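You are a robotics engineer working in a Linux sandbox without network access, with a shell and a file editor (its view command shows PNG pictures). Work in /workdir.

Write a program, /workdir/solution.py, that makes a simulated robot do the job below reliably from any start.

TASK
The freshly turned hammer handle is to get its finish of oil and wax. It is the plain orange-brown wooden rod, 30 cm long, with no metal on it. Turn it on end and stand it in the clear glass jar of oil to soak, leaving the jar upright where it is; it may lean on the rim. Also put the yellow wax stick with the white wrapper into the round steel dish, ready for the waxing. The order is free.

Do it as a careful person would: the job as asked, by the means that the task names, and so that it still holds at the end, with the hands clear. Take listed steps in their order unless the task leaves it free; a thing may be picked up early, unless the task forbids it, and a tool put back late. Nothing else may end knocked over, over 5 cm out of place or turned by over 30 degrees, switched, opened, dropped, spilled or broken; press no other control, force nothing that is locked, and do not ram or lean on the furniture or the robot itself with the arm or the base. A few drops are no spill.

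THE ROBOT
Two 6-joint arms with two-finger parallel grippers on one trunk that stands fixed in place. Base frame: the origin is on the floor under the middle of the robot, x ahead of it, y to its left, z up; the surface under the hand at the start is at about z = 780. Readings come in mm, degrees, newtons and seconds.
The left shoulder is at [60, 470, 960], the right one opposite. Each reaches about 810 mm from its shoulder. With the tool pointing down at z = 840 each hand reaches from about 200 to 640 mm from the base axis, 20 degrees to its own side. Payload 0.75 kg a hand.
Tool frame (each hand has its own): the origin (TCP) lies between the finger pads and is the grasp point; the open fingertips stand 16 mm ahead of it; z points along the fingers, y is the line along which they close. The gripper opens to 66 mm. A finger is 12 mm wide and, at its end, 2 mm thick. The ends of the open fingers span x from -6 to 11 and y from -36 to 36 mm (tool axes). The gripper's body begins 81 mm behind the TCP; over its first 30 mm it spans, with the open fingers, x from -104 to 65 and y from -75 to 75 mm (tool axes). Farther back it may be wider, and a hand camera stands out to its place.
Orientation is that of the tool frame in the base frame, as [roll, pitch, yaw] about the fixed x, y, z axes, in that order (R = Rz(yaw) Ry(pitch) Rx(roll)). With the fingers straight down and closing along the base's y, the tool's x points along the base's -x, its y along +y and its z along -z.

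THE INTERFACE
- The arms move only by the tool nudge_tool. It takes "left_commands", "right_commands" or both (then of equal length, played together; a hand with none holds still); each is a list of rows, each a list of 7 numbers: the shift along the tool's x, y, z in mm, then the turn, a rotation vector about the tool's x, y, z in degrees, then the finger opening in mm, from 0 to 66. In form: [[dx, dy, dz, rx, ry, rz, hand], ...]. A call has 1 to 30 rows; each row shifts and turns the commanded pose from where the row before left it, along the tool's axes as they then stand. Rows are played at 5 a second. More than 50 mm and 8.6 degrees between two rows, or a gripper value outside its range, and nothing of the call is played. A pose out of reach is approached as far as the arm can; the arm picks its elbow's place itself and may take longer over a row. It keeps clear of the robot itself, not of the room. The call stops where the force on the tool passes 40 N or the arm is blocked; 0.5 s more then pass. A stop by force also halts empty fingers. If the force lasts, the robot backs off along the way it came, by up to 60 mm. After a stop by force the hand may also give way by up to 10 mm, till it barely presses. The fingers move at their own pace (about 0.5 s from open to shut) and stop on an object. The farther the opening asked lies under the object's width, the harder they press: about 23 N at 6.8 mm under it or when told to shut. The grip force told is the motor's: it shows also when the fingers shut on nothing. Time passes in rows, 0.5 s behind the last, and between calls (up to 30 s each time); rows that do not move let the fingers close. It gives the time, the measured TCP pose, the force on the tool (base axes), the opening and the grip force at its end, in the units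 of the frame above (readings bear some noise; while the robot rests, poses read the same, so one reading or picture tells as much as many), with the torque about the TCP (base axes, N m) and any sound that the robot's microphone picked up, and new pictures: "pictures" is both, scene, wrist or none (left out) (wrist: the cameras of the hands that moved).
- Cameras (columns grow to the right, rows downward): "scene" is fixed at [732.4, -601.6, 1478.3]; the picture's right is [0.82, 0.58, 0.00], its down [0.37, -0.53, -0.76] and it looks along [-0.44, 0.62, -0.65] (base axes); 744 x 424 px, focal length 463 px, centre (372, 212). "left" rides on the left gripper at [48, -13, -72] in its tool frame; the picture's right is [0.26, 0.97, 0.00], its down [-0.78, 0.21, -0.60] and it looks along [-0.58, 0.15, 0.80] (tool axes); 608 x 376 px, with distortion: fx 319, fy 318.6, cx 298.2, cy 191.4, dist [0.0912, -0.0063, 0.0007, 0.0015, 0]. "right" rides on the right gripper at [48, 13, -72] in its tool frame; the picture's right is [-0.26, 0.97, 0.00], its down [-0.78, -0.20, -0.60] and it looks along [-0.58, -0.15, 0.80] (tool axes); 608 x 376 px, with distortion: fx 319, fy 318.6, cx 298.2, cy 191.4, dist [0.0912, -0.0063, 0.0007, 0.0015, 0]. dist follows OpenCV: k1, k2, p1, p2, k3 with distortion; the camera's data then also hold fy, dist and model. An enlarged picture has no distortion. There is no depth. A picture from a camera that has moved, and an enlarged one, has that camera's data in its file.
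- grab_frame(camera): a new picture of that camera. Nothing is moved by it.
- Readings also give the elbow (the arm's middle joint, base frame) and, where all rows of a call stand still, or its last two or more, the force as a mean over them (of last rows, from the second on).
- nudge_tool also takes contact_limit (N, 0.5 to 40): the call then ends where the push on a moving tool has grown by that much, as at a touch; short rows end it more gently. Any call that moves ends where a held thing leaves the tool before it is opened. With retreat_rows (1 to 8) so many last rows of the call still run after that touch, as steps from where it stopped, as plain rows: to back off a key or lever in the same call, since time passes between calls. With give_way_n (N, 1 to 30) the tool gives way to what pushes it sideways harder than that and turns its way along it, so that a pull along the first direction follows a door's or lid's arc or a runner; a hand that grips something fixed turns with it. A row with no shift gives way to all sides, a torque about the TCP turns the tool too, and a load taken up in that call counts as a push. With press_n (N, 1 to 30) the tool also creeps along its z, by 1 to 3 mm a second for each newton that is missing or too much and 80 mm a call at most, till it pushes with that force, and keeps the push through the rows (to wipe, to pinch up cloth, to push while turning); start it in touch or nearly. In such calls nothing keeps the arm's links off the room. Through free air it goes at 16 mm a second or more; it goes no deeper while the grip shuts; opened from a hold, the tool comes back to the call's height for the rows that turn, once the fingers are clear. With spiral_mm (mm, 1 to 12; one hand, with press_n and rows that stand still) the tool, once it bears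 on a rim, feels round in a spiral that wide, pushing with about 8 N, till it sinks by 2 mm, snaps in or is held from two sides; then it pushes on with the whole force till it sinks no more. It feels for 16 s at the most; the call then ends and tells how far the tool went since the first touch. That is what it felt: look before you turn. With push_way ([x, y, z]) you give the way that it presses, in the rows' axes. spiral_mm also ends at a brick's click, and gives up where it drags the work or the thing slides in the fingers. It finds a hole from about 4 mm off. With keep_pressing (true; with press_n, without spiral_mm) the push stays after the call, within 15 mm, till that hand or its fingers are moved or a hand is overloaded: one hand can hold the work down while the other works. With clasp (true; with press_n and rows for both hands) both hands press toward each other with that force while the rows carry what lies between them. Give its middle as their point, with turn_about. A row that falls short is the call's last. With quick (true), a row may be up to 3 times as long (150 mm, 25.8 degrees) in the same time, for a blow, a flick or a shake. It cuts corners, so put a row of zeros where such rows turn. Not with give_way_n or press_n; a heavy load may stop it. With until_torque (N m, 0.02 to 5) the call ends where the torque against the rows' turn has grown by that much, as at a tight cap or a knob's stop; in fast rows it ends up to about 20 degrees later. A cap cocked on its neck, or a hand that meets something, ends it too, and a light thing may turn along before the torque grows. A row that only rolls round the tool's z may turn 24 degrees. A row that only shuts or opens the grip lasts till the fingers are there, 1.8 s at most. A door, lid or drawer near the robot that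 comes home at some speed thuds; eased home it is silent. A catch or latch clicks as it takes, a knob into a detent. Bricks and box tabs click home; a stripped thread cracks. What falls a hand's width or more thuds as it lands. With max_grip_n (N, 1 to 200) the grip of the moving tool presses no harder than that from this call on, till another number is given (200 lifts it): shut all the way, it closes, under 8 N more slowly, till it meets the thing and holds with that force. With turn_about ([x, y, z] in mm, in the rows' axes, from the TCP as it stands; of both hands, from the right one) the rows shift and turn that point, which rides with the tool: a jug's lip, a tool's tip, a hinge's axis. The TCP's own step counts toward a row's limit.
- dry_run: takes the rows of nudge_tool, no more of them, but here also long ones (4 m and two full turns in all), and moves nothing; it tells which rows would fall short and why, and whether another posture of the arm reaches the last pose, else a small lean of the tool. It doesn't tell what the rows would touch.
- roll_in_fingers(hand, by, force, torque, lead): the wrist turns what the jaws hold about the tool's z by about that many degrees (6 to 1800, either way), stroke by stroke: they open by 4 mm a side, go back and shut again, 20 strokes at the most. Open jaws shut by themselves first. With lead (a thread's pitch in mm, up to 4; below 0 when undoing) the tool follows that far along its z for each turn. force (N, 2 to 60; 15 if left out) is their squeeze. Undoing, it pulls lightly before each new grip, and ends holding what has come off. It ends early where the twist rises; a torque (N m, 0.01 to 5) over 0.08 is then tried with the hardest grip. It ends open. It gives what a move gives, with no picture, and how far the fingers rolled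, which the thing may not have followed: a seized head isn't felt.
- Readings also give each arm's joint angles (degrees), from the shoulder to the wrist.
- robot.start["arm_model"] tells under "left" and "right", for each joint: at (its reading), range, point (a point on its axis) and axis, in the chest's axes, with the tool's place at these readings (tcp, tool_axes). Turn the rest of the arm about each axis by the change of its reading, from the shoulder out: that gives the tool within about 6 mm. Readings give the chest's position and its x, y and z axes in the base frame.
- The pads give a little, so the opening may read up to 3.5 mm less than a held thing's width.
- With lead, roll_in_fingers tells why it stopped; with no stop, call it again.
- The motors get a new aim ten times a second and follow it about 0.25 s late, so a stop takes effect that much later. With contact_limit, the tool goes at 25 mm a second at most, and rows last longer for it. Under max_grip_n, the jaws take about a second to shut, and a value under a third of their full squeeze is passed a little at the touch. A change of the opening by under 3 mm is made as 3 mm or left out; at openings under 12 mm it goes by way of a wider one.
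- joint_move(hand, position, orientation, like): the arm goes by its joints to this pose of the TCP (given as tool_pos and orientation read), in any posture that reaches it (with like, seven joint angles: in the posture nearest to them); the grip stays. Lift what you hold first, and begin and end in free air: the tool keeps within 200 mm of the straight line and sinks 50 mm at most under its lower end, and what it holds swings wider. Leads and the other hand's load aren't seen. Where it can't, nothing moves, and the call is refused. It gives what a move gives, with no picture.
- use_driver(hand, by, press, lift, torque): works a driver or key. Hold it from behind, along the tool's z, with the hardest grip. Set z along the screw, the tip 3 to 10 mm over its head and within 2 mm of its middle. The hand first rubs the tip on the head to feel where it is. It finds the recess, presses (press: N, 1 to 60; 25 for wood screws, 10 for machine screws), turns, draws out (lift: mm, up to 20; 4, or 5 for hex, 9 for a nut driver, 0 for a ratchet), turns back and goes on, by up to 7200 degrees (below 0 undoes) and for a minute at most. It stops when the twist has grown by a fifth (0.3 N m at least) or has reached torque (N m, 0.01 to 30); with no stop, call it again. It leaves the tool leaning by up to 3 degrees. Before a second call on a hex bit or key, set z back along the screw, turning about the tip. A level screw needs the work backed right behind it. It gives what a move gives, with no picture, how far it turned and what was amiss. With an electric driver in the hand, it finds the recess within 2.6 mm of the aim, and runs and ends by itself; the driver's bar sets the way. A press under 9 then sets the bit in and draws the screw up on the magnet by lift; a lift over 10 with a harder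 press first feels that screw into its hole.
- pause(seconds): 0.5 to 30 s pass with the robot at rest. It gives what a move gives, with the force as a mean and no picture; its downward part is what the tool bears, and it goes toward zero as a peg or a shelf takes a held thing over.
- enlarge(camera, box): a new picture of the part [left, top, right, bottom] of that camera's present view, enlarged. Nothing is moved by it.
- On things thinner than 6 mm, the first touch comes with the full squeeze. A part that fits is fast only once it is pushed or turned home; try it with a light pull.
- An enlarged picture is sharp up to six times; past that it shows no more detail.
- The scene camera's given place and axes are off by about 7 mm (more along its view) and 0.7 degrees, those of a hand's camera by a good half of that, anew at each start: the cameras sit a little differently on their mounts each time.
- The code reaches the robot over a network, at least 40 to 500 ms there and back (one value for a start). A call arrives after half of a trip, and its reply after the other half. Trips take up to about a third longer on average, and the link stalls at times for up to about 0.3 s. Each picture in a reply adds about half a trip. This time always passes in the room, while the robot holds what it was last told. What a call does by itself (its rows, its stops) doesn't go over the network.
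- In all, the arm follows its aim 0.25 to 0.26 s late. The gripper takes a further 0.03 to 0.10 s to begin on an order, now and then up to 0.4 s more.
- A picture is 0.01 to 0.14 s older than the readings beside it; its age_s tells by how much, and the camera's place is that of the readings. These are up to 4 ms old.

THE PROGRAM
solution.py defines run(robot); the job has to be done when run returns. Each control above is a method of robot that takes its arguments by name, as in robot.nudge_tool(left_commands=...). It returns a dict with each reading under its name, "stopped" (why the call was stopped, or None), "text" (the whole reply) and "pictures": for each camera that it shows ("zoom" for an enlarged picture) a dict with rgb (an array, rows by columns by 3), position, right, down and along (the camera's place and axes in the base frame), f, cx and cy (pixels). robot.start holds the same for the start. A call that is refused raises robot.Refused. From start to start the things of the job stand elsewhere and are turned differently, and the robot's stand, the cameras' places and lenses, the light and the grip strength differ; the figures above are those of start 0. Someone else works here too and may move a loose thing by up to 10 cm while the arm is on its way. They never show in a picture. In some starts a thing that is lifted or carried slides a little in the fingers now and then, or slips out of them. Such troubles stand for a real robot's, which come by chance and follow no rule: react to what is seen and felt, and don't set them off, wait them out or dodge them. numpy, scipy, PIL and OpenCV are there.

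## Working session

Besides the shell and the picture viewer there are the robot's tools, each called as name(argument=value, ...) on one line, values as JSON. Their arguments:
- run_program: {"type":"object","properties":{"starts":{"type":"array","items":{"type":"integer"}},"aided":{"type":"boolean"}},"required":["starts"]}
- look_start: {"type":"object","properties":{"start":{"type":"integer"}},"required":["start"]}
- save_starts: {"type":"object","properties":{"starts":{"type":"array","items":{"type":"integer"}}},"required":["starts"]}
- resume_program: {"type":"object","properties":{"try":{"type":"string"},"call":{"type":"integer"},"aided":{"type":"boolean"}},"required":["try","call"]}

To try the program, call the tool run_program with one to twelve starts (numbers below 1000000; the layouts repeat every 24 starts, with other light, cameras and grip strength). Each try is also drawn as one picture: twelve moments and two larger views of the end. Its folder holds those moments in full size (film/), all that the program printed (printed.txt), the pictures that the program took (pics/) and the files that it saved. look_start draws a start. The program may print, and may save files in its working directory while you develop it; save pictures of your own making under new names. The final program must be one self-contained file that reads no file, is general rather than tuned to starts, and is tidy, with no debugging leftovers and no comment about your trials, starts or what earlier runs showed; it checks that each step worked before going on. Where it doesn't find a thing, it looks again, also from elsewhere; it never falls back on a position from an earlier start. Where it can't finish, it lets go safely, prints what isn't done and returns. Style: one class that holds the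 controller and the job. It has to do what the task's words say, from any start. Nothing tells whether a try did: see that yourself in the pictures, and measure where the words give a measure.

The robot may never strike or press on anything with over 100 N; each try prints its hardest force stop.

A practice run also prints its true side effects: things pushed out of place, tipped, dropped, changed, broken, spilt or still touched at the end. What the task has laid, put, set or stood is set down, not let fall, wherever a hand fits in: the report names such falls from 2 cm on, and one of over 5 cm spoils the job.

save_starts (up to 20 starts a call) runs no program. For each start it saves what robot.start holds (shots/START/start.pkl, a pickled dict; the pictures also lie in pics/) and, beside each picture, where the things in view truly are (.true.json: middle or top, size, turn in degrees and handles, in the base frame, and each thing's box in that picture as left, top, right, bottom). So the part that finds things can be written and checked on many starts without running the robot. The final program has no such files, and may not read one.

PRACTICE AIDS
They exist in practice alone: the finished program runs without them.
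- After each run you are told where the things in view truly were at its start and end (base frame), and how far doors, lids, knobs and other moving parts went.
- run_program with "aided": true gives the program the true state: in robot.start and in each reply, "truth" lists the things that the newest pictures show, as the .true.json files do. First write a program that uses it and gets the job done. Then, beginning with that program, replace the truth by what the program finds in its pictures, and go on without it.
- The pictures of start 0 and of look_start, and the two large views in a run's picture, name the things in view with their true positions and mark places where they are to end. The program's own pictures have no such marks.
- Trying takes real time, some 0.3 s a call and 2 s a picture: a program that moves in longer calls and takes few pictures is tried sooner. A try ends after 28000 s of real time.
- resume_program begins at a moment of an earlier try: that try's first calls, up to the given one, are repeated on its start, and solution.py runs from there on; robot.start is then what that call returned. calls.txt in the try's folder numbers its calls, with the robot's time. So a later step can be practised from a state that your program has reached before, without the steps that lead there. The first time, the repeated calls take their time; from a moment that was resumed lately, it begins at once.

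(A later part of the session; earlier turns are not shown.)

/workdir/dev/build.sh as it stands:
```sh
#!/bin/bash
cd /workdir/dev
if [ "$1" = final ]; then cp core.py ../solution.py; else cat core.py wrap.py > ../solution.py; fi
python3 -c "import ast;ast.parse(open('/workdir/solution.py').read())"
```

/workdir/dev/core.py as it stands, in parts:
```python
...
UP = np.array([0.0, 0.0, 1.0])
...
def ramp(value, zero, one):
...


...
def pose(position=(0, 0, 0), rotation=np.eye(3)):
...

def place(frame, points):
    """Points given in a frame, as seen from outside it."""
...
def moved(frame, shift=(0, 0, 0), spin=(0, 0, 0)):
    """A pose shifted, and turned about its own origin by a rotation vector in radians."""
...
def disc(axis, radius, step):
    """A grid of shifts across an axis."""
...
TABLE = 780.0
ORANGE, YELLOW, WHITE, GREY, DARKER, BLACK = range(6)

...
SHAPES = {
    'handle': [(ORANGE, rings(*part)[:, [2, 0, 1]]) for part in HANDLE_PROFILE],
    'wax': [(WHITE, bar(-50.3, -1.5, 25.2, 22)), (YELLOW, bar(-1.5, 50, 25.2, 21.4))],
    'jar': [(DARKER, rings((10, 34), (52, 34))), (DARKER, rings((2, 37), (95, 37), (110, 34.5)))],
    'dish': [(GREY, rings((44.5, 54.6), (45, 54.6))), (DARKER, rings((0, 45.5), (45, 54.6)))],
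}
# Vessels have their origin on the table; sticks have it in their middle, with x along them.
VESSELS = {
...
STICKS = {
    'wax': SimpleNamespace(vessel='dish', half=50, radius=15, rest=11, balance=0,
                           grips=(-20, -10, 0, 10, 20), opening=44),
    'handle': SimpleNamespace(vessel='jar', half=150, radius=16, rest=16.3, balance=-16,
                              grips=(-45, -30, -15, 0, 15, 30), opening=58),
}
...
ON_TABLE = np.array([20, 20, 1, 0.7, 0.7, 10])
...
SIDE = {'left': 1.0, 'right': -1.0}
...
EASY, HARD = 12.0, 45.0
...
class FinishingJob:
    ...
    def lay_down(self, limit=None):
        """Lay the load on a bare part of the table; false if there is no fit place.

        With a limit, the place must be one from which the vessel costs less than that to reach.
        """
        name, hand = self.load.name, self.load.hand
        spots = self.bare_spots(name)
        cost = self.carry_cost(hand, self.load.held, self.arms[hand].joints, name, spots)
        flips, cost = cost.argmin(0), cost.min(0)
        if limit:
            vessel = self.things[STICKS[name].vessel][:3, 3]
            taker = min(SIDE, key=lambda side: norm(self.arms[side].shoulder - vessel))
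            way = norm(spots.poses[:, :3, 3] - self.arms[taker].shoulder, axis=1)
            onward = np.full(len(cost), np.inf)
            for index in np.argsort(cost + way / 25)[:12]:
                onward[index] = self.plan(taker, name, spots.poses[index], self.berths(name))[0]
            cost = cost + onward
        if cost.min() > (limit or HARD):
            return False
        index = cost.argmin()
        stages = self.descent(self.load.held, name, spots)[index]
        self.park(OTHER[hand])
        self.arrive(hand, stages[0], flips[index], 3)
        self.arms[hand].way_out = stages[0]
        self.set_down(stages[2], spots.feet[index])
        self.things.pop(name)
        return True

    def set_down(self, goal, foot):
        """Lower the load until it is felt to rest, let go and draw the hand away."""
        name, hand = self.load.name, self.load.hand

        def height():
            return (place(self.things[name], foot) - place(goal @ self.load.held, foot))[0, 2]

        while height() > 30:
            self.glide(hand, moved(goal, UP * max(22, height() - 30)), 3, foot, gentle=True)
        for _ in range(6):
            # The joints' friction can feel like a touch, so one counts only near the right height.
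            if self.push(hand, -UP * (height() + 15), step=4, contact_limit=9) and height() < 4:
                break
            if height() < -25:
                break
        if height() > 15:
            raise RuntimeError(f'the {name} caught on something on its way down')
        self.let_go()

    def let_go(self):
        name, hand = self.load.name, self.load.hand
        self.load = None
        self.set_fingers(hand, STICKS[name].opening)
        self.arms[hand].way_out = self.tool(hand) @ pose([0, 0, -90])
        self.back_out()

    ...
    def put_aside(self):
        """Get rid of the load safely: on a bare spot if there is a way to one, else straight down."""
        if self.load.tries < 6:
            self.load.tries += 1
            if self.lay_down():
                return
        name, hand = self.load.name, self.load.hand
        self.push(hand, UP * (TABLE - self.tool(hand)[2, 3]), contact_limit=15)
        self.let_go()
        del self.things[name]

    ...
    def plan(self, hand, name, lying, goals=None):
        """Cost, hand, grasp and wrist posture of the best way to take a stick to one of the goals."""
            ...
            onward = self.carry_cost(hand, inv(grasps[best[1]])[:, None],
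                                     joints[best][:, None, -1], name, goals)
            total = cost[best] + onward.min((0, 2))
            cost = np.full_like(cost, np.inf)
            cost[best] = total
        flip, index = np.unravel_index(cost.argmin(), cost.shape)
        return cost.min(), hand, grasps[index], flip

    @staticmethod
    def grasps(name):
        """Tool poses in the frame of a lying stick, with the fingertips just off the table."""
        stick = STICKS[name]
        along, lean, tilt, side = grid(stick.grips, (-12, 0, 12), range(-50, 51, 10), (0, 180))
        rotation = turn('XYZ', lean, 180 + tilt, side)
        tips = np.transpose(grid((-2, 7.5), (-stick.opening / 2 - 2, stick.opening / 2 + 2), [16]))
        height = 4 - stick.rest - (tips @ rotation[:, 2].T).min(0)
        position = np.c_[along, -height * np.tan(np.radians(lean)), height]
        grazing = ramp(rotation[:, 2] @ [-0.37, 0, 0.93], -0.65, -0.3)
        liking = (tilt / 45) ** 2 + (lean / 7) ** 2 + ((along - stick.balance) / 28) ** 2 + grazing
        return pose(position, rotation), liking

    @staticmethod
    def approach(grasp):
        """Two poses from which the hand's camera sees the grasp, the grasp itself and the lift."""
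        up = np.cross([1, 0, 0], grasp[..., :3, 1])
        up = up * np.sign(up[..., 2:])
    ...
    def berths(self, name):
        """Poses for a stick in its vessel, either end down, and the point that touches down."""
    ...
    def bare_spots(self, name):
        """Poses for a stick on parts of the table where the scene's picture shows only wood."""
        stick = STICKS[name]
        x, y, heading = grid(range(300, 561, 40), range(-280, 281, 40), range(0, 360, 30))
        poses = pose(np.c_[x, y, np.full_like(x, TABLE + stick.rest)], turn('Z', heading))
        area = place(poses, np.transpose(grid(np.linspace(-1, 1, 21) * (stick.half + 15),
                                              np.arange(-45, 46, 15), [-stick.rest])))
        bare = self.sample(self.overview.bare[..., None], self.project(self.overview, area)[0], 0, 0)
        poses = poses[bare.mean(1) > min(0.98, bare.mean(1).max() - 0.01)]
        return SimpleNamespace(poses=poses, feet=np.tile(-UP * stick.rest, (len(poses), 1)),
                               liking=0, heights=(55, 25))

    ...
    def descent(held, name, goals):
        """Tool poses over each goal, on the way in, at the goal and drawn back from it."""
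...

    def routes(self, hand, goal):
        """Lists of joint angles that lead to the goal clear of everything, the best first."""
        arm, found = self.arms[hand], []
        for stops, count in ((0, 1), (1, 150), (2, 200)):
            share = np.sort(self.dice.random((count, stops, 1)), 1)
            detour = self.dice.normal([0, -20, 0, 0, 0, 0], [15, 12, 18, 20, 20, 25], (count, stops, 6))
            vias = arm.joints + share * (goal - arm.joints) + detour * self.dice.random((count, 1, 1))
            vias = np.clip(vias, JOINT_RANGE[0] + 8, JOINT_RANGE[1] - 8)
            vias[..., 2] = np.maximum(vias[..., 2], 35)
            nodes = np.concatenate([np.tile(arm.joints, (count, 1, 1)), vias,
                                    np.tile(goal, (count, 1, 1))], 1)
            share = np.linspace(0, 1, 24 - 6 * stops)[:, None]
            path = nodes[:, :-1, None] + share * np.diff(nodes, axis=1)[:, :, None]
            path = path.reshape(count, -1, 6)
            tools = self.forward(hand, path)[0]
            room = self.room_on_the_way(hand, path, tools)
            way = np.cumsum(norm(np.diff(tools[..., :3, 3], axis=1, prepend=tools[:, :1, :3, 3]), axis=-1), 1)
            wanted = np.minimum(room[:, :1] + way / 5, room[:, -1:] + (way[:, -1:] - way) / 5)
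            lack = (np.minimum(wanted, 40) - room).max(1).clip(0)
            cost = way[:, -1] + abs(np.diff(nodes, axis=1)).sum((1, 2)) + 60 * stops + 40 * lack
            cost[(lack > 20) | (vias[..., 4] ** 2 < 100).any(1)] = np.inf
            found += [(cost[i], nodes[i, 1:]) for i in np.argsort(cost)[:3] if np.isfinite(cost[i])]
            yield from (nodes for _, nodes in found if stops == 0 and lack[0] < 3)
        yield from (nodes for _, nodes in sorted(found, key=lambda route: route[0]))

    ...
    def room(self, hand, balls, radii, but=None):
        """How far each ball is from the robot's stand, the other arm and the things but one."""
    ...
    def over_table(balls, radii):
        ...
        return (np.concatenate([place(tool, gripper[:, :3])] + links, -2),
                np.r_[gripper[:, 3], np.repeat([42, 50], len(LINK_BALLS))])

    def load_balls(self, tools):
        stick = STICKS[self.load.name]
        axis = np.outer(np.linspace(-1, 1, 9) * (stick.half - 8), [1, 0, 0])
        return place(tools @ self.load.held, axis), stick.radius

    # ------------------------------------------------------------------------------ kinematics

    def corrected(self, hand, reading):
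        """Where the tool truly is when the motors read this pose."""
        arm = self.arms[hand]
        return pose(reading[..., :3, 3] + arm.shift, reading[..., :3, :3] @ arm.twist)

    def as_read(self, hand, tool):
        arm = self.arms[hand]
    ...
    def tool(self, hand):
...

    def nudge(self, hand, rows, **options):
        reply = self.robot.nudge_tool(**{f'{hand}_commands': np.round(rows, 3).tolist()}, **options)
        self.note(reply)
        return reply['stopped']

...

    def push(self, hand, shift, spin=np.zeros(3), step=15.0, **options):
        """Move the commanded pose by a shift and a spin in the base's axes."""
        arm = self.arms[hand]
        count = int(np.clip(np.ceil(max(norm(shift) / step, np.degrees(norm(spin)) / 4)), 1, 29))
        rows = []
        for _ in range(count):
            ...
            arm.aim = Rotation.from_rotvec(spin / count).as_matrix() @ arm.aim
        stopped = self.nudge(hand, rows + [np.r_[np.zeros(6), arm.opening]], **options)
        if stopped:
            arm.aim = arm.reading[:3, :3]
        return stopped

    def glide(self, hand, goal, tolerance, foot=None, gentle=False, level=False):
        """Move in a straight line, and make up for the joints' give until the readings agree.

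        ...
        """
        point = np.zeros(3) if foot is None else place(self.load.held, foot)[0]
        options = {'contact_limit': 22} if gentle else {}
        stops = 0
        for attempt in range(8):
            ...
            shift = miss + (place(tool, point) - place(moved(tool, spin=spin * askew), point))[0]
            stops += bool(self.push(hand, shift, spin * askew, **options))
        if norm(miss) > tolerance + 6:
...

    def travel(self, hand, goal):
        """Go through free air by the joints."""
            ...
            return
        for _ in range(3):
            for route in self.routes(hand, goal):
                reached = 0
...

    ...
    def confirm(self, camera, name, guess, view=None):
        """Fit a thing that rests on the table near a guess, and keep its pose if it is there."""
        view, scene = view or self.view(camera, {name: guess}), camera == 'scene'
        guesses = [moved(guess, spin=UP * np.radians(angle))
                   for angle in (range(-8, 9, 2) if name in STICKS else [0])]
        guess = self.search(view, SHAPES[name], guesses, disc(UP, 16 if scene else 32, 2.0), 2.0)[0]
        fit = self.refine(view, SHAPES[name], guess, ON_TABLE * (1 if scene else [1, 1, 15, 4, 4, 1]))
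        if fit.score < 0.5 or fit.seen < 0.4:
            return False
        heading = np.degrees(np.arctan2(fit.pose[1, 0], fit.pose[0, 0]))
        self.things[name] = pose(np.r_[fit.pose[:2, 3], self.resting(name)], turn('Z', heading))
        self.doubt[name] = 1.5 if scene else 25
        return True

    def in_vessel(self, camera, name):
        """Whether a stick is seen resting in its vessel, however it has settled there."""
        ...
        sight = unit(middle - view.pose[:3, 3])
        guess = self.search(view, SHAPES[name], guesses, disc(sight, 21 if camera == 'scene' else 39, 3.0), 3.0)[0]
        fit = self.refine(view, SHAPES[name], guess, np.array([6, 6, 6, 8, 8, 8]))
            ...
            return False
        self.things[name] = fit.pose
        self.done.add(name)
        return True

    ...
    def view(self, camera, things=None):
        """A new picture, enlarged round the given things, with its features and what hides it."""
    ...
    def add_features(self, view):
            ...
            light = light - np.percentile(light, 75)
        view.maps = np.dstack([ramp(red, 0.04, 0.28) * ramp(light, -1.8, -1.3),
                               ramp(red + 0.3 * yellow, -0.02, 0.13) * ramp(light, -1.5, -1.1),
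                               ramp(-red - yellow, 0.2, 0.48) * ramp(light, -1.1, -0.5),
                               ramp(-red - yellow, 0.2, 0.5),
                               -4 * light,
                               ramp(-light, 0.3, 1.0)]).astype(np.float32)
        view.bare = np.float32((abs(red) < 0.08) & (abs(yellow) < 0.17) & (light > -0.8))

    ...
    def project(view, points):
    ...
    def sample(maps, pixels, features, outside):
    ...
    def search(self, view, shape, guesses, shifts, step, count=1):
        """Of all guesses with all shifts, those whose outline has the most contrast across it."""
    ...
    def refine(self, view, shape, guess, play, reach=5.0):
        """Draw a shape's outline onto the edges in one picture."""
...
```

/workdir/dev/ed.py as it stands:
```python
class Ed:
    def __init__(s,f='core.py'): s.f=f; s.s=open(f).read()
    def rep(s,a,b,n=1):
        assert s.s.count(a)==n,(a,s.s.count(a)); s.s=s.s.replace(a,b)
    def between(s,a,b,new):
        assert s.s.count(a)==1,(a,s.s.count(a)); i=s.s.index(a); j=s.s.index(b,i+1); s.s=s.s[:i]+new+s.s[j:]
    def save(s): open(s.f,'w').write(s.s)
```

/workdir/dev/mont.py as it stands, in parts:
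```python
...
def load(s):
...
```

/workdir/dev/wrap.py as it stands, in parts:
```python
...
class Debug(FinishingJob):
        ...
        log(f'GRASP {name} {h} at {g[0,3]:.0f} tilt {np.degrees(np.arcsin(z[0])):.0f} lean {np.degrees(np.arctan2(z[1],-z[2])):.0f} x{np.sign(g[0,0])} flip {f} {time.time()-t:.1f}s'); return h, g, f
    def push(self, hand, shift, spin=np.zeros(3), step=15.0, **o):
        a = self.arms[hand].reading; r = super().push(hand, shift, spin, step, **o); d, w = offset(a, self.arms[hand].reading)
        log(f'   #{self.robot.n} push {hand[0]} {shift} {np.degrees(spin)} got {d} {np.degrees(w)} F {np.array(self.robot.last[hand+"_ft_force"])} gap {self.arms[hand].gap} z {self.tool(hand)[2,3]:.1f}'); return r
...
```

```bash
cd /workdir && ls runs/007_start3 | head -100; ls runs/007_start3/film; cat dev/tile.py dev/tplan2.py dev/mont.py
```

```text
calls.txt
d00_0.jpg
d01_0.jpg
d02_0.jpg
d03_0.jpg
d04_0.jpg
d05_0.jpg
d06_0.jpg
d07_0.jpg
d08_0.jpg
d08_1.jpg
d08_2.jpg
d09_0.jpg
d10_0.jpg
d11_0.jpg
d12_0.jpg
d13_0.jpg
d14_0.jpg
d15_0.jpg
d15_1.jpg
d16_0.jpg
d17_0.jpg
d18_0.jpg
d19_0.jpg
d20_0.jpg
d21_0.jpg
d22_0.jpg
d22_1.jpg
d23_0.jpg
d24_0.jpg
d25_0.jpg
d25_1.jpg
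d26_0.jpg
d26_1.jpg
d27_0.jpg
d28_0.jpg
d29_0.jpg
d30_0.jpg
d31_0.jpg
d31_1.jpg
d31_2.jpg
d31_3.jpg
d32_0.jpg
d33_0.jpg
d34_0.jpg
d34_1.jpg
d35_0.jpg
d35_1.jpg
d35_2.jpg
d36_0.jpg
d36_1.jpg
d36_2.jpg
d37_0.jpg
d37_1.jpg
d37_2.jpg
d38_0.jpg
d39_0.jpg
d40_0.jpg
d41_0.jpg
d42_0.jpg
d42_1.jpg
d43_0.jpg
d44_0.jpg
d45_0.jpg
d45_1.jpg
d46_0.jpg
d46_1.jpg
d47_0.jpg
d47_1.jpg
d48_0.jpg
d48_1.jpg
d49_0.jpg
d50_0.jpg
d51_0.jpg
d52_0.jpg
film
film.png
log.txt
pics
printed.txt
records.pkl
solution.py
00_0s.png
01_18s.png
02_40s.png
03_57s.png
04_73s.png
05_96s.png
06_108s.png
07_132s.png
08_156s.png
09_187s.png
10_221s.png
11_255s.png
import sys, cv2, numpy as np
def tile(ims,cols=2,scale=1.0):
    h=max(i.shape[0] for i in ims); w=max(i.shape[1] for i in ims)
    rows=(len(ims)+cols-1)//cols
    M=np.zeros((rows*h,cols*w,3),np.uint8)
    for k,i in enumerate(ims):
        M[k//cols*h:k//cols*h+i.shape[0],k%cols*w:k%cols*w+i.shape[1]]=i
    if scale!=1: M=cv2.resize(M,None,fx=scale,fy=scale,interpolation=cv2.INTER_AREA)
    return M
if __name__=='__main__':
    cols=int(sys.argv[1]); sc=float(sys.argv[2])
    ims=[]
    for f in sys.argv[3:]:
        im=cv2.imread(f); cv2.putText(im,f.split('/')[-1][:-4],(5,20),0,0.7,(255,255,255),2); ims.append(im)
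    cv2.imwrite('/workdir/dev/v.png',tile(ims,cols,sc))
from tplan import *
def parts(J,h,tools,f,n,lying=None):
    q,reach=J.solve(h,tools); q=q[f]; balls=J.arm_balls(h,q,STRADDLE); room=J.room(h,*balls,n); tb=J.over_table(*balls)[...,10:]-10
    o=f'd{reach.max():.0f} m{np.minimum(q-JOINT_RANGE[0],JOINT_RANGE[1]-q).min():.0f} q6 {abs(q[:,4]).min():.0f} room {room.min():.0f}#{room.min(0).argmin()} tab {tb.min():.0f}'
    if lying is not None: o+=f' self {(J.from_stick(n,lying,balls[0])-balls[1])[:,10:].min():.0f}'
    return o
for s in range(24):
    J=job(s)
    for n in sys.argv[1:]:
        P=[J.plan(h,n,J.things[n],J.berths(n)) for h in SIDE]; c,h,g,f=min(P,key=lambda p:p[0])
        B=J.berths(n); q=J.solve(h,J.things[n]@g)[0][f]; cc=J.carry_cost(h,inv(g),q,n,B); ff,i=np.unravel_index(cc.argmin(),cc.shape); Tt=B.poses[i]@g
        print(f'{s:2d} {min(c,99):4.1f} {h[0]} {describe(g)} f{f}{ff} end{np.sign(B.feet[i,0]):2.0f} down {np.degrees(np.arcsin(-Tt[2,2])):3.0f} |',parts(J,h,J.things[n]@J.approach(g),f,n,J.things[n]),'|',parts(J,h,J.descent(inv(g),n,B)[i],ff,n))
import pickle, json, numpy as np, cv2, sys
def load(s):
    d=pickle.load(open(f'/workdir/shots/{s}/start.pkl','rb'))
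    T={}
    for c in ('scene','left','right'):
        for t in json.load(open(f'/workdir/shots/{s}/pics/000_{c}.true.json'))['things']:
            T[t['name']]=t
    return d,T
if __name__=='__main__':
    for k in range(4):
        ims=[]
        for s in range(6*k,6*k+6):
            d,T=load(s)
            im=d['pictures']['scene']['rgb'].copy()
            cv2.putText(im,str(s),(10,30),0,1,(255,255,255),2)
            ims.append(im)
        M=np.vstack([np.hstack(ims[i:i+2]) for i in (0,2,4)])
        cv2.imwrite(f'dev/m{k}.png',M[...,::-1])
    for s in range(40):
        d,T=load(s)
        print(s,d['pictures']['scene']['position'],d['pictures']['scene']['f'],d['pictures']['scene']['rgb'].shape,d['chest position'],d['left_tool_pos'],d['right_tool_pos'], d['pictures']['left']['f'],d['pictures']['left']['rgb'].shape)
        if s<26:
          for n,t in T.items(): print('    ',n,t['centre'],t['size'],t['yaw'],t['tilt'],t['foot_top_z'])
```

```bash
cd /workdir && cat runs/007_start9/log.txt | cut -c1-200 | sed -n 50,190p
```

```text
   #41 fingers r 44 -> 44.2 0.0
   #42 push r [-10.1 -27.4  85.1] [0. 0. 0.] got [ -9.8 -27.2  72.7] [-0.8  0.4  0.4] F [10.9 18.6 -2.2] gap 44.2 z 918.1
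   #43 swing l [ 29.2 -25.9 108.   -0.4  98.2  -1.1] -> [ 0.1  1.2  0.8 -0.  -0.3 -0.1] at [ 250.4  379.4 1091.2] gap 66.0 t 55.4
   #44 swing r [ 23.7 -29.7 110.5  -4.8  98.   -0.5] -> [ 0.4  1.3 -0.2 -0.  -0.1  0.6] at [ 253.  -377.  1096.2] gap 44.2 t 58.3
[14] #46 find('jar', True, None) -> None: s:j 0.78/1.00
      at [632.5 165.8 780. ] [100.    0.5   0. ] False
   #57 fingers l 66.0 -> 66.0 0.2
   #58 swing l [ 43.5   0.3 100.5   4.1  64.9 -23. ] -> [-0.3  0.1  0.9 -0.   0.5  0.3] at [ 340.2  202.7 1006.6] gap 66.0 t 65.8
[15] #59 find('dish', True, None) -> None: s:d 0.49/1.00 s:d 0.49/1.00 s:d 0.16/1.00 s:d 0.08/1.00 s:d 0.19/1.00 s:d 0.49/1.00 s:d 0.47/1.00 s:d 0.17/1.00 s:d 0.08/1.00 s:d 0.19/1.00 l:d 0.73/0.87
      at [340.3  80.2 780. ] [99.7  7.3  0. ] False
[16] #60 find('wax', True, None) -> None: s:w 0.64/1.00
      at [336.7  77.2 817.1] [ 4.7 89.8 43.8] True
[17] #61 find('handle', False, None) -> None: s:h 0.56/1.00
      at [ 446.9 -156.9  796.3] [ -0.8 100.    0. ] False
GRASP handle right at -15 tilt 0 lean 0 x-1.0 flip 0 0.7s
   #62 swing l [ 29.2 -25.9 108.   -0.4  98.2  -1.1] -> [-0.   1.5 -0.3  0.2 -0.3 -0.5] at [ 254.   376.9 1095.9] gap 66.0 t 69.7
   #63 fingers r 58 -> 58.1 0.1
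   #64 swing r [ 34.8  18.9  89.9  -2.1  59.7 -53.1] -> [-0.2  0.   0.9 -0.1  0.2  0.2] at [ 449.2 -183.8  927.5] gap 58.1 t 73.2
[18] #66 refresh() -> False: s:j 0.79/1.00 s:h 0.55/1.00
   #67 push r [ -2.2   1.  -52.5] [-3.3  4.8  0.4] got [ -1.9   2.3 -51.8] [-3.2  4.7  0.6] F [-11.9  -7.8   1.3] gap 58.1 z 875.7
[19] #68 look(['handle'], ['right'], 37.5) -> True: r:h 0.99/0.70
      bias l [-2.1 15.8  2.7] [ 0.4 -0.3 -5.3] r [ 9.4 19.2 -5.7] [-3.2 -1.7 -2.4]
   #69 push r [-13.2  18.9 -34.2] [-3.1  1.7 -1.3] got [-13.4  18.6 -34.5] [-3.1  1.9 -1.1] F [-12.  -10.6   1.6] gap 58.1 z 834.8
[20] #70 look(['handle'], ['right'], 16.5) -> True: r:h 0.99/0.67
      bias l [-2.1 15.8  2.7] [ 0.4 -0.3 -5.3] r [ 6.5 18.  -2.4] [-3.4 -1.7 -2.7]
   #71 push r [  3.2  -3.4 -38. ] [ 0. -0. -0.] got [  5.1   0.7 -33.4] [ 0.4 -0.5  0.1] F [2.9 2.6 6.2] gap 58.1 z 804.7
   #72 push r [-1.9 -4.1 -4.6] [-0.  0. -0.] got [-2.1 -3.9 -5.7] [-0.1  0.1 -0.1] F [2.  3.  4.9] gap 58.1 z 799.0
   #73 fingers r 0 -> 24.1 32.9
   #74 push r [-0.2  0.4 56.5] [-0.  0. -0.] got [-6.3 -5.6 32.7] [-1.7  2.2 -0.1] F [ -0.3   0.  -10.2] gap 24.1 z 831.3
   #75 push r [ 6.1  6.  23.8] [ 0. -0. -0.] got [ 8.1  6.2 22.4] [-0.  -0.1 -0.1] F [-0.3  0.1 -9.5] gap 24.1 z 853.7
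PUT
[21] #76 refresh() -> False: s:j 0.76/1.00
LAY (45.0,)
   #77 swing r [44.2 22.1 92.5  2.4 63.7 98.4] -> [-0.1  2.8 -0.4  0.1  0.4 -0.3] at [ 379.7 -137.6  868.9] gap 24.1 t 94.4
   #78 swing r [ 50.2  22.8  93.9   4.1  61.3 140.9] -> [-0.2  1.8 -0.2 -0.   0.3 -0.3] at [ 341.9 -104.1  863.6] gap 24.1 t 95.9
SET DOWN
   #79 push r [ -2.1  -0.9 -30. ] [-0.  0. -0.] got [ -0.5   0.1 -18.3] [ 1.  -1.2 -0.3] F [2.7 1.4 5.5] gap 24.1 z 845.3
   #80 push r [ -2.   -1.3 -11.4] [-0.  0.  0.] got [ -1.3  -0.7 -10.7] [ 0.1 -0.  -0.1] F [3.1 2.2 5.9] gap 24.1 z 834.6
   #81 push r [ -0.1  -0.  -14.1] [-1.9  1.8  0.3] got [ -2.   -1.  -10.3] [-1.6  1.9  0.5] F [-11.8 -14.   11. ] gap 24.1 z 824.3
   #82 stopped: stopped in row 3 (right hand): the force on the tool changed by as much as was asked; the 
   #82 push r [ -0.   -0.  -40.7] [0. 0. 0.] got [-0.3 -1.  -0.4] [-0.3  0.1 -0.1] F [-4.2 -4.9 -1.7] gap 24.1 z 823.9
   #83 stopped: stopped in row 4 (right hand): the force on the tool changed by as much as was asked; the 
   #83 push r [ -0.   -0.  -40.4] [0. 0. 0.] got [-1.1 -0.6  0. ] [-0.2  0.3 -0.1] F [-4.3 -6.2 -0.8] gap 24.1 z 823.9
   #84 stopped: stopped in row 4 (right hand): the force on the tool changed by as much as was asked; the 
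   #84 push r [ -0.   -0.  -40.4] [0. 0. 0.] got [ 0.  -0.1 -0.2] [-0.1  0.   0. ] F [-5.5 -7.6 -1.8] gap 24.1 z 823.7
   #85 stopped: stopped in row 4 (right hand): the force on the tool changed by as much as was asked; the 
   #85 push r [ -0.   -0.  -40.3] [0. 0. 0.] got [ 0.   0.  -0.2] [-0.1  0.  -0. ] F [-5.8 -8.8 -1.7] gap 24.1 z 823.5
   #86 stopped: stopped in row 5 (right hand): the force on the tool changed by as much as was asked; the 
   #86 push r [ -0.   -0.  -40.1] [0. 0. 0.] got [ 1.2  0.4 -0.5] [ 0.2 -0.3 -0.1] F [-3.6 -4.8 -0.9] gap 24.1 z 823.0
   #87 stopped: stopped in row 4 (right hand): the force on the tool changed by as much as was asked; the 
   #87 push r [ -0.   -0.  -39.5] [0. 0. 0.] got [-1.1 -0.2 -0.1] [-0.1  0.3  0.5] F [-3.8 -4.6 -1.8] gap 24.1 z 822.9
SETBACK RuntimeError('the handle caught on something on its way down')
   #88 push r [ 3.2  2.5 30.6] [ 0. -0. -0.] got [-0.8 -0.2 16.4] [-1.4  1.5  0.1] F [ 0.  -0.4 -9.5] gap 24.1 z 839.3
   #89 push r [ 4.   2.7 14.2] [ 0. -0. -0.] got [ 3.3  2.7 12.8] [-0.1  0.   0.1] F [ -0.3   0.4 -10.7] gap 24.1 z 852.1
PUT
[22] #90 refresh() -> False: s:j 0.80/1.00
LAY (45.0,)
SETBACK RuntimeError('the right hand cannot bring the handle any further')
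PUT
[23] #91 refresh() -> False: s:j 0.79/1.00
LAY (45.0,)
SETBACK RuntimeError('the right hand cannot bring the handle any further')
PUT
[24] #92 refresh() -> False: s:j 0.80/1.00
LAY (45.0,)
SETBACK RuntimeError('the right hand cannot bring the handle any further')
LAY ()
SET DOWN
   #93 push r [  0.7  -0.  -29.5] [ 1.8 -1.9 -0.6] got [  6.8   4.4 -10.2] [ 3.2 -3.3 -0.9] F [4.  4.1 2.9] gap 24.1 z 841.9
   #94 push r [ -6.5  -4.9 -19. ] [-0.  0.  0.] got [ -4.7  -4.2 -15.8] [ 0.3 -0.3 -0. ] F [2.6 2.7 5.3] gap 24.1 z 826.1
   #95 stopped: stopped in row 4 (right hand): the force on the tool changed by as much as was asked; the 
   #95 push r [ -0.   -0.  -42.2] [0. 0. 0.] got [ 0.7  1.7 -3.8] [ 0.6 -0.4 -0.1] F [-2.6 -2.  -2. ] gap 24.1 z 822.3
   #96 stopped: stopped in row 4 (right hand): the force on the tool changed by as much as was asked; the 
   #96 push r [ -0.   -0.  -38.2] [0. 0. 0.] got [1.5 1.3 0. ] [ 0.5 -0.3 -0.1] F [ 0.6  1.9 -0.6] gap 24.1 z 822.3
   #97 stopped: stopped in row 4 (right hand): the force on the tool changed by as much as was asked; the 
   #97 push r [ -0.   -0.  -38.1] [0. 0. 0.] got [-0.6 -0.9 -0.3] [-0.2  0.1  0. ] F [ 1.7  1.5 -0.2] gap 24.1 z 822.0
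   #98 stopped: stopped in row 4 (right hand): the force on the tool changed by as much as was asked; the 
   #98 push r [ -0.   -0.  -37.9] [0. 0. 0.] got [ 0.1 -0.1  0. ] [0. 0. 0.] F [2.4 2.8 0.8] gap 24.1 z 822.0
   #99 stopped: stopped in row 2 (right hand): the force on the tool changed by as much as was asked; the 
   #99 push r [ -0.   -0.  -37.9] [0. 0. 0.] got [-0.4 -0.8  0.2] [-0.3  0.1  0. ] F [-2.2 -2.  -1.3] gap 24.1 z 822.2
   #100 stopped: stopped in row 4 (right hand): the force on the tool changed by as much as was asked; the 
   #100 push r [ -0.   -0.  -38.1] [0. 0. 0.] got [ 0.9  0.8 -0.3] [ 0.2 -0.2 -0.1] F [-2.8 -5.2 -2.4] gap 24.1 z 821.9
SETBACK RuntimeError('the handle caught on something on its way down')
   #101 push r [-3.6 -2.2 31.6] [-2.4  2.5  0.6] got [-8.3 -8.1 17.7] [-4.1  3.9  0.6] F [ -0.2  -0.5 -11.5] gap 24.1 z 839.6
   #102 push r [ 4.7  5.9 13.9] [ 0. -0. -0.] got [ 5.2  6.5 13.8] [ 0.1 -0.1  0.2] F [ -0.9  -1.  -10. ] gap 24.1 z 853.4
LAY ()
SET DOWN
   #103 push r [ -0.5  -0.6 -29.6] [ 1.6 -1.3 -0.2] got [  3.3   5.3 -12.2] [ 3.1 -2.2 -0.2] F [2.7 2.5 2.7] gap 24.1 z 841.2
   #104 push r [ -4.1  -6.4 -17. ] [-0.  0.  0.] got [ -3.7  -5.6 -14.8] [ 0.3 -0.2  0.2] F [1.7 2.1 5.9] gap 24.1 z 826.4
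   #105 stopped: stopped in row 12 (right hand): the force on the tool changed by as much as was asked; the
   #105 push r [ -0.   -0.  -42.4] [0. 0. 0.] got [  1.9   2.3 -28.4] [ 0.8 -0.6 -0.2] F [-0.4  0.9 -2. ] gap 24.1 z 798.0
   #106 fingers r 58 -> 58.1 0.2
   #107 push r [-2.9 -3.2 89.9] [0. 0. 0.] got [-5.6 -6.2 77.2] [-1.2  1.3  0.1] F [ 0.4  0.9 -8.9] gap 58.1 z 875.2
   #108 swing r [ 24.8 -29.  109.4  -3.4 101.4   2. ] -> [ 0.4  1.4 -0.2  0.  -0.2  0.5] at [ 252.8 -377.2 1096. ] gap 58.1 t 157.7
[25] #110 find('jar', True, None) -> None: s:j 0.80/1.00
      at [632.5 165.2 780. ] [99.9  5.2  0. ] False
   #121 fingers l 66.0 -> 66.0 0.0
   #122 swing l [ 43.5   0.3 100.5   4.1  64.9 -23. ] -> [-0.4  0.2  0.7 -0.   0.8  0.1] at [ 340.3  203.3 1006.4] gap 66.0 t 165.3
[26] #123 find('dish', True, None) -> None: s:d 0.46/1.00 s:d 0.45/1.00 s:d 0.15/1.00 s:d 0.08/1.00 s:d 0.18/1.00 s:d 0.46/1.00 s:d 0.45/1.00 s:d 0.17/1.00 s:d 0.10/1.00 s:d 0.08/1.00 l:d 0.70/0.85
      at [343.5  97.9 780. ] [99.5  9.7  0. ] False
[27] #124 find('wax', True, None) -> None: s:w 0.68/1.00
      at [340.2  94.2 817. ] [-6.7 89.9 43.2] True
[28] #125 find('handle', False, None) -> None: s:h 0.57/1.00
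      at [ 337.9 -118.7  796.3] [  -0.1 -100.     0. ] False
GRASP handle left at -30 tilt 30 lean 0 x-1.0 flip 0 0.8s
   #126 fingers l 58 -> 58.1 0.1
   #127 swing l [ 55.7  28.1  79.3  23.8  42.7 -53.8] -> [-0.1  0.3  0.8 -0.7  0.7  0.4] at [340.1 -20.8 937.6] gap 58.1 t 172.5
[29] #129 refresh() -> False: s:j 0.80/1.00 s:h 0.62/1.00
   #130 push l [ -2.3  -1.1 -61. ] [ 4.1  3.2 -0. ] got [ -3.4  -2.3 -59.6] [ 3.5  2.9 -0.1] F [-10.9  17.7   0.9] gap 58.1 z 878.0
[30] #131 look(['handle'], ['left'], 37.5) -> True: l:h 0.99/0.75
      bias l [ 8.2 15.6  3.8] [-0.6 -3.3 -3.8] r [ 6.5 18.  -2.4] [-3.4 -1.7 -2.7]
   #132 push l [ -9.6 -49.4 -42.3] [3.8 1.8 1.2] got [ -8.2 -50.3 -43.8] [3.7 1.6 1.4] F [-12.9  22.2   1.3] gap 58.1 z 835.3
[31] #133 look(['handle'], ['left'], 16.5) -> True: l:h 0.91/1.00
      bias l [ 7.7 14.8  4.7] [-0.3 -3.  -3.3] r [ 6.5 18.  -2.4] [-3.4 -1.7 -2.7]
   #134 push l [ -0.9 -14.3 -34.6] [-0.  0.  0.] got [ -1.1 -11.1 -35.4] [ 0.4  0.2 -0.2] F [-11.   22.1   4.1] gap 58.1 z 800.8
   #135 push l [ 0.2 -3.2  0.8] [-0.  0.  0.] got [ 0.4 -4.5  2.2] [-0.4 -0.2  0.2] F [-13.8  24.7   2.4] gap 58.1 z 803.0
   #136 fingers l 0 -> 24.8 32.9
   #137 push l [ 0.3  1.4 53.5] [-0.  0.  0.] got [-3.3  4.  20.8] [ 2.5  1.6 -0.3] F [ -1.7   3.1 -10.3] gap 24.8 z 823.9
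   #138 push l [ 3.6 -2.6 32.7] [-0. -0.  0.] got [ 3.5 -4.3 32.1] [-0.  -0.1 -0.1] F [ -2.5   4.8 -10.7] gap 24.8 z 856.0
PUT
[32] #139 refresh() -> False: s:j 0.79/1.00
   #140 fingers r 66.0 -> 66.0 0.1
   #141 swing r [ 42.5  25.3  65.3   8.2  54.9 -16.2] -> [-0.2  0.5  0.3 -0.   1.1  0.1] at [ 488.4  -36.  1028.2] gap 66.0 t 191.7
SETBACK RuntimeError('the left arm finds no free way')
PUT
[33] #142 refresh() -> False: s:j 0.78/1.00
   #142 fingers r 66.0 -> 66.0 0.0
   #143 swing l [ 59.4  21.4  86.9 -13.   43.7 -44.1] -> [ 0.2  2.8 -0.1 -0.1  0.1  0.6] at [370.   31.8 928.8] gap 24.8 t 197.0
   #144 swing l [  40.1   26.2   64.4  -54.6   45.3 -117.8] -> [ 0.1  3.  -0.1  0.8  0.4 -0.3] at [ 624.9  165.  1087.1] gap 24.8 t 199.2
[34] #146 look(['handle', 'jar'], ['scene', 'right'], 60) -> True: s:h 0.98/0.91 s:j 0.65/1.00 r:h 0.78/0.65 r:j 0.54/1.00
      bias l [ 7.7 14.8  4.7] [-0.3 -3.  -3.3] r [ 7.2 18.8  9.2] [ 0.5 -1.  -5.4]
      held [-31.3 -16.1  20.3] axis [-92.7   3.4  37.3] rel [ -6.1  14.1 269.7] dir [-15.3  -3.6 -98.8] TRUE [ -4.  15. 269.] 9 14.0
   #147 push l [  0.4 -15.4  14.1] [ 2.  -8.8 -0.2] got [  1.  -11.2  27.2] [ 1.6 -9.9 -0.4] F [ 12.4 -11.6   3.2] gap 24.8 z 1114.3
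   #148 push l [ -4.   -2.7 -13.2] [0. 0. 0.] got [ -4.5  -2.3 -13.6] [0.1 0.1 0.1] F [ 12.6 -11.4   3.5] gap 24.8 z 1100.7
[35] #150 look(['handle', 'jar'], ['scene', 'right'], 60) -> True: s:h 0.98/0.92 s:j 0.69/1.00 r:h 0.78/0.61 r:j 0.59/1.00
      bias l [ 7.7 14.8  4.7] [-0.3 -3.  -3.3] r [ 8.5 20.  16.5] [ 0.6  0.1 -6. ]
      held [-30.9 -20.5  19.1] axis [-92.8   4.3  37. ] rel [ -4.5   6.9 284.8] dir [   1.4   -1.6 -100. ] TRUE [ -2.   5. 281.] 0 14.0
   #151 push l [ 2.4 -4.6  0. ] [0. 0. 0.] got [-0.7 -3.   3.2] [-0.2 -0.2 -0.4] F [-13.4  15.1  -6.2] gap 24.8 z 1103.9
   #152 push l [ 2.2 -0.8  0. ] [0. 0. 0.] got [ 1.2 -1.5  4.3] [-0.3 -0.3 -0.1] F [-17.8  16.3  -6.5] gap 24.8 z 1108.2
[36] #154 look(['handle', 'jar'], ['scene', 'right'], 60) -> True: s:h 0.97/0.92 s:j 0.69/1.00 r:h 0.75/0.59 r:j 0.63/1.00
      bias l [ 7.7 14.8  4.7] [-0.3 -3.  -3.3] r [ 7.5 21.2 17.6] [ 0.9  0.4 -6. ]
```

View /workdir/runs/007_start3/film/11_255s.png

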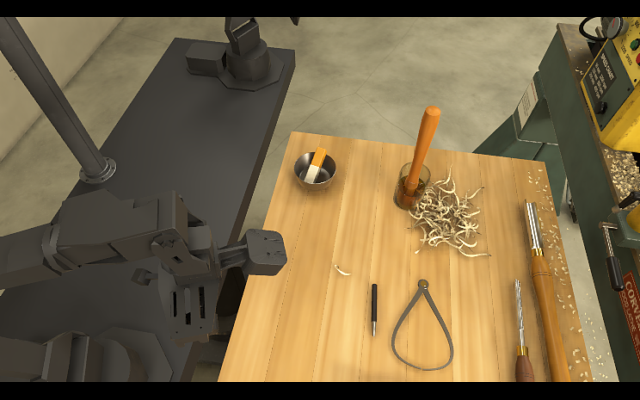

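```bash
cd /workdir/dev && cat tplan.py; cat ../runs/007_start3/printed.txt; head -20 ../runs/007_start3/calls.txt | cut -c1-200
```

```text
import sys,time,numpy as np
from mont import load
from core import *
np.set_printoptions(precision=0,suppress=True,linewidth=200)
NAMES={'handle':'hammer handle','wax':'wax stick','jar':'jar of finishing oil','dish':'steel oil dish'}
def truepose(T,n):
    t=T[NAMES[n]]; return pose([t['centre'][0],t['centre'][1],TABLE+(STICKS[n].rest if n in STICKS else 0)],turn('Z',t['yaw'] if n=='wax' else 90))
def job(s):
    d,T=load(s); J=FinishingJob(SimpleNamespace(start=d,Refused=KeyError))
    for n in NAMES: J.things[n]=truepose(T,n)
    for h in SIDE:
        J.arms[h].joints=J.solve(h,pose([250,380*SIDE[h],1100],turn('ZY',-25*SIDE[h],180)))[0][0]
    return J
def describe(g):
    a=Rotation.from_matrix(g[:3,:3]); z=g[:3,2]
    return f'at {g[0,3]:4.0f} tilt {np.degrees(np.arcsin(z[0])):3.0f} lean {np.degrees(np.arctan2(z[1],-z[2])):3.0f} x{np.sign(g[0,0]):2.0f}'
if __name__=='__main__':
  for s in range(24):
    J=job(s); o=f'{s:2d}'; t=time.time()
    for n in STICKS:
        P=[J.plan(h,n,J.things[n],J.berths(n)) for h in SIDE]; c,h,g,f=min(P,key=lambda p:p[0])
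        B=J.berths(n); q=J.solve(h,J.things[n]@g)[0][f]; cc=J.carry_cost(h,inv(g),q,n,B); ff,i=np.unravel_index(cc.argmin(),cc.shape); Tt=B.poses[i]@g
        o+=f' | {n[0]} {min(c,99):4.1f} {h[0]} {describe(g)} f{f}{ff} end{np.sign(B.feet[i,0]):2.0f} down {np.degrees(np.arcsin(-Tt[2,2])):3.0f}'
    print(o,f'{time.time()-t:.1f}s')
Setback: the right hand stays 13 mm short of its goal
Setback: the right hand stays 28 mm short of its goal
Done: the wax is in the dish.
Done: the handle is in the jar.
1 0.1 s enlarge
2 0.5 s enlarge
3 0.9 s enlarge
4 2.3 s enlarge
5 3.0 s enlarge
6 4.1 s enlarge
7 5.6 s enlarge
8 6.1 s enlarge
9 6.8 s enlarge
10 10.5 s joint_move
11 12.2 s nudge_tool
12 14.4 s joint_move
13 14.7 s enlarge
14 15.1 s enlarge
15 15.5 s enlarge
16 15.9 s enlarge
17 18.1 s nudge_tool
18 18.4 s enlarge
19 20.1 s nudge_tool
20 21.2 s nudge_tool
```

```bash
cd /workdir/dev && cp core.py core_v1.py && cat > e1.py <<'EOF'
from ed import Ed
e=Ed()
# 1 glide
e.rep("""        options = {'contact_limit': 22} if gentle else {}
""","")
e.rep("stops += bool(self.push(hand, shift, spin * askew, **options))","stops += bool(self.push(hand, shift, spin * askew, step=7 if gentle else 15))")
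e.rep("def push(self, hand, shift, spin=np.zeros(3), step=15.0, **options):","def push(self, hand, shift, spin=np.zeros(3), step=15.0):")
e.rep("[np.r_[np.zeros(6), arm.opening]], **options)","[np.r_[np.zeros(6), arm.opening]])")
e.rep("""    def nudge(self, hand, rows, **options):
        reply = self.robot.nudge_tool(**{f'{hand}_commands': np.round(rows, 3).tolist()}, **options)
""","""    def nudge(self, hand, rows):
        reply = self.robot.nudge_tool(**{f'{hand}_commands': np.round(rows, 3).tolist()})
""")
# 2 set_down
e.between("        while height() > 30:\n","    def let_go(self):",'''        while height() > 45:
            self.glide(hand, moved(goal, UP * max(35, height() - 30)), 3, foot, gentle=True)
        self.sink(hand, height())
        if height() > 15:
            raise RuntimeError(f'the {name} caught on something on its way down')
        self.let_go()

''')
e.rep("""        self.push(hand, UP * (TABLE - self.tool(hand)[2, 3]), contact_limit=15)
""","""        self.sink(hand, self.over_table(*self.load_balls(self.tool(hand))).min())
""")
e.rep('''    def travel(self, hand, goal):''','''    def sink(self, hand, height):
        """Go down by about this much, until the hand no longer follows; then ease off.

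        The force readings are mostly the joints' friction, so they cannot tell of a light touch.
        """
        lag, moving = 0, False
        while height > -25 and lag < 32:
            stride, before = np.clip(height - 8, 7, 20), self.tool(hand)[2, 3]
            self.push(hand, -UP * stride, step=4)
            sunk = before - self.tool(hand)[2, 3]
            height, lag = height - sunk, lag + stride - sunk
            if moving and sunk < 0.35 * stride:
                break
            if sunk > 0.7 * stride:
                lag, moving = 0, True
        self.push(hand, UP * min(lag + 4, 16))

    def travel(self, hand, goal):''')
# 3 relay spots
e.between("        if limit:\n            vessel = self.things","        index = cost.argmin()\n        stages = self.descent(self.load.held, name, spots)",'''        if limit:
            vessel = self.things[STICKS[name].vessel][:3, 3]
            taker = min(SIDE, key=lambda side: norm(self.arms[side].shoulder - vessel))
            way = norm(spots.poses[:, :3, 3] - self.arms[taker].shoulder, axis=1)
            total = np.full(len(cost), np.inf)
            for count, index in enumerate(np.argsort(cost + way / 25)[:48]):
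                onward = self.plan(taker, name, spots.poses[index], self.berths(name))[0]
                total[index] = cost[index] + onward
                if count > 10 and total.min() < EASY:
                    break
            cost = total
        if cost.min() > (limit or HARD):
            return False
''')
e.rep('''        poses = poses[bare.mean(1) > min(0.98, bare.mean(1).max() - 0.01)]
''','''        room = self.room(self.load.hand, *self.stick_balls(name, poses), name).min(1)
        fitness = bare.mean(1) * (room > 35)
        poses = poses[fitness > min(0.98, fitness.max() - 0.01)]
''')
e.between("    def load_balls(self, tools):","    # ------------------------------------------------------------------------------ kinematics",'''    @staticmethod
    def stick_balls(name, poses):
        stick = STICKS[name]
        axis = np.outer(np.linspace(-1, 1, 11) * (stick.half - 8), [1, 0, 0])
        return place(poses, axis), stick.radius

    def load_balls(self, tools):
        return self.stick_balls(self.load.name, tools @ self.load.held)

''')
# 5 routes
e.rep('''            found += [(cost[i], nodes[i, 1:]) for i in np.argsort(cost)[:3] if np.isfinite(cost[i])]
            yield from (nodes for _, nodes in found if stops == 0 and lack[0] < 3)
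''','''            if stops == 0 and lack[0] < 3:
                yield nodes[0, 1:]
            else:
                found += [(cost[i], nodes[i, 1:]) for i in np.argsort(cost)[:3] if cost[i] < np.inf]
''')
e.rep("def routes(self, hand, goal):","def routes(self, hand, goal, daring):")
e.rep("detour * self.dice.random((count, 1, 1))","detour * self.dice.uniform(0, daring, (count, 1, 1))")
e.rep('''        for _ in range(3):
            for route in self.routes(hand, goal):''','''        for daring in (1, 1, 1.4, 1.8, 1.4, 1.8):
            for route in self.routes(hand, goal, daring):''')
# interior test
e.rep("ORANGE, YELLOW, WHITE, GREY, DARKER, BLACK = range(6)","ORANGE, YELLOW, WHITE, GREY, DARKER, BLACK, BROWN = range(7)")
e.rep('''# Vessels have their origin on the table;''','''# The colour within a shape's first part, and the share of its outline that has to be seen.
LOOKS = {'handle': (ORANGE, 0.7), 'wax': (WHITE, 0.6), 'jar': (BROWN, 0.5), 'dish': (GREY, 0.42)}
# Vessels have their origin on the table;''')
e.rep('''        view.maps = np.dstack([ramp(red, 0.04, 0.28) * ramp(light, -1.8, -1.3),
                               ramp(red + 0.3 * yellow, -0.02, 0.13) * ramp(light, -1.5, -1.1),
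                               ramp(-red - yellow, 0.2, 0.48) * ramp(light, -1.1, -0.5),
                               ramp(-red - yellow, 0.2, 0.5),
                               -4 * light,
                               ramp(-light, 0.3, 1.0)]).astype(np.float32)
''','''        grey, black = ramp(-red - yellow, 0.2, 0.5), ramp(-light, 0.3, 1.0)
        view.maps = np.dstack([ramp(red, 0.04, 0.28) * ramp(light, -1.8, -1.3),
                               ramp(red + 0.3 * yellow, -0.02, 0.13) * ramp(light, -1.5, -1.1),
                               ramp(-red - yellow, 0.2, 0.48) * ramp(light, -1.1, -0.5),
                               grey, -4 * light, black, black * (1 - grey)]).astype(np.float32)
''')
e.between("        view, scene = view or self.view(camera, {name: guess}), camera == 'scene'","        heading = np.degrees(np.arctan2(fit.pose[1, 0]",'''        view, scene = view or self.view(camera, {name: guess}), camera == 'scene'
        play = ON_TABLE * (1 if scene else [1, 1, 15, 4, 4, 1])
        fits = []
        for end in (0, 180) if name in STICKS else [0]:
            guesses = [moved(guess, spin=UP * np.radians(end + angle))
                       for angle in (range(-8, 9, 2) if name in STICKS else [0])]
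            best = self.search(view, SHAPES[name], guesses, disc(UP, 16 if scene else 32, 2.0), 2.0)
            fits.append(self.refine(view, SHAPES[name], best[0], play))
        fit = max(fits, key=lambda fit: fit.score)
        if not self.convincing(name, fit):
            return False
''')
e.rep('''    def in_vessel(self, camera, name):''','''    def convincing(self, name, fit):
        """Whether enough of a fitted outline is borne out, with the thing's colour within it."""
        (colour, least), part = LOOKS[name], SHAPES[name][0][1]
        inner = [part.mean(0) + share * (part - part.mean(0)) for share in (0.3, 0.55, 0.8)]
        pixels = self.project(fit.view, place(fit.pose, np.vstack(inner)))[0]
        pixels = pixels[self.sample(fit.view.clear[..., None], pixels, 0, 0) > 0]
        filled = self.sample(fit.view.maps, pixels, colour, 0)
        return fit.score > least and fit.seen > 0.4 and filled.sum() >= 0.42 * len(filled)

    def in_vessel(self, camera, name):''')
e.between("        guess = self.search(view, SHAPES[name], guesses, disc(sight, 21 if","        self.things[name] = fit.pose\n        self.done.add(name)",'''        shifts = disc(sight, 21 if camera == 'scene' else 39, 3.0)
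        fits = [self.refine(view, SHAPES[name], self.search(view, SHAPES[name], some, shifts, 3.0)[0],
                            np.array([6, 6, 6, 8, 8, 8]))
                for some in np.array_split(guesses, 2 if name == 'handle' else 3)]
        fit = max(fits, key=lambda fit: fit.score)
        if fit.score < 0.5 or fit.seen < 0.4:
            return False
''')
e.save()
e=Ed('wrap.py')
e.rep("step=15.0, **o):","step=15.0):"); e.rep("spin, step, **o)","spin, step)")
e.save()
EOF
python3 e1.py && ./build.sh && python3 -c "import core"
```

```text
(no output)
```

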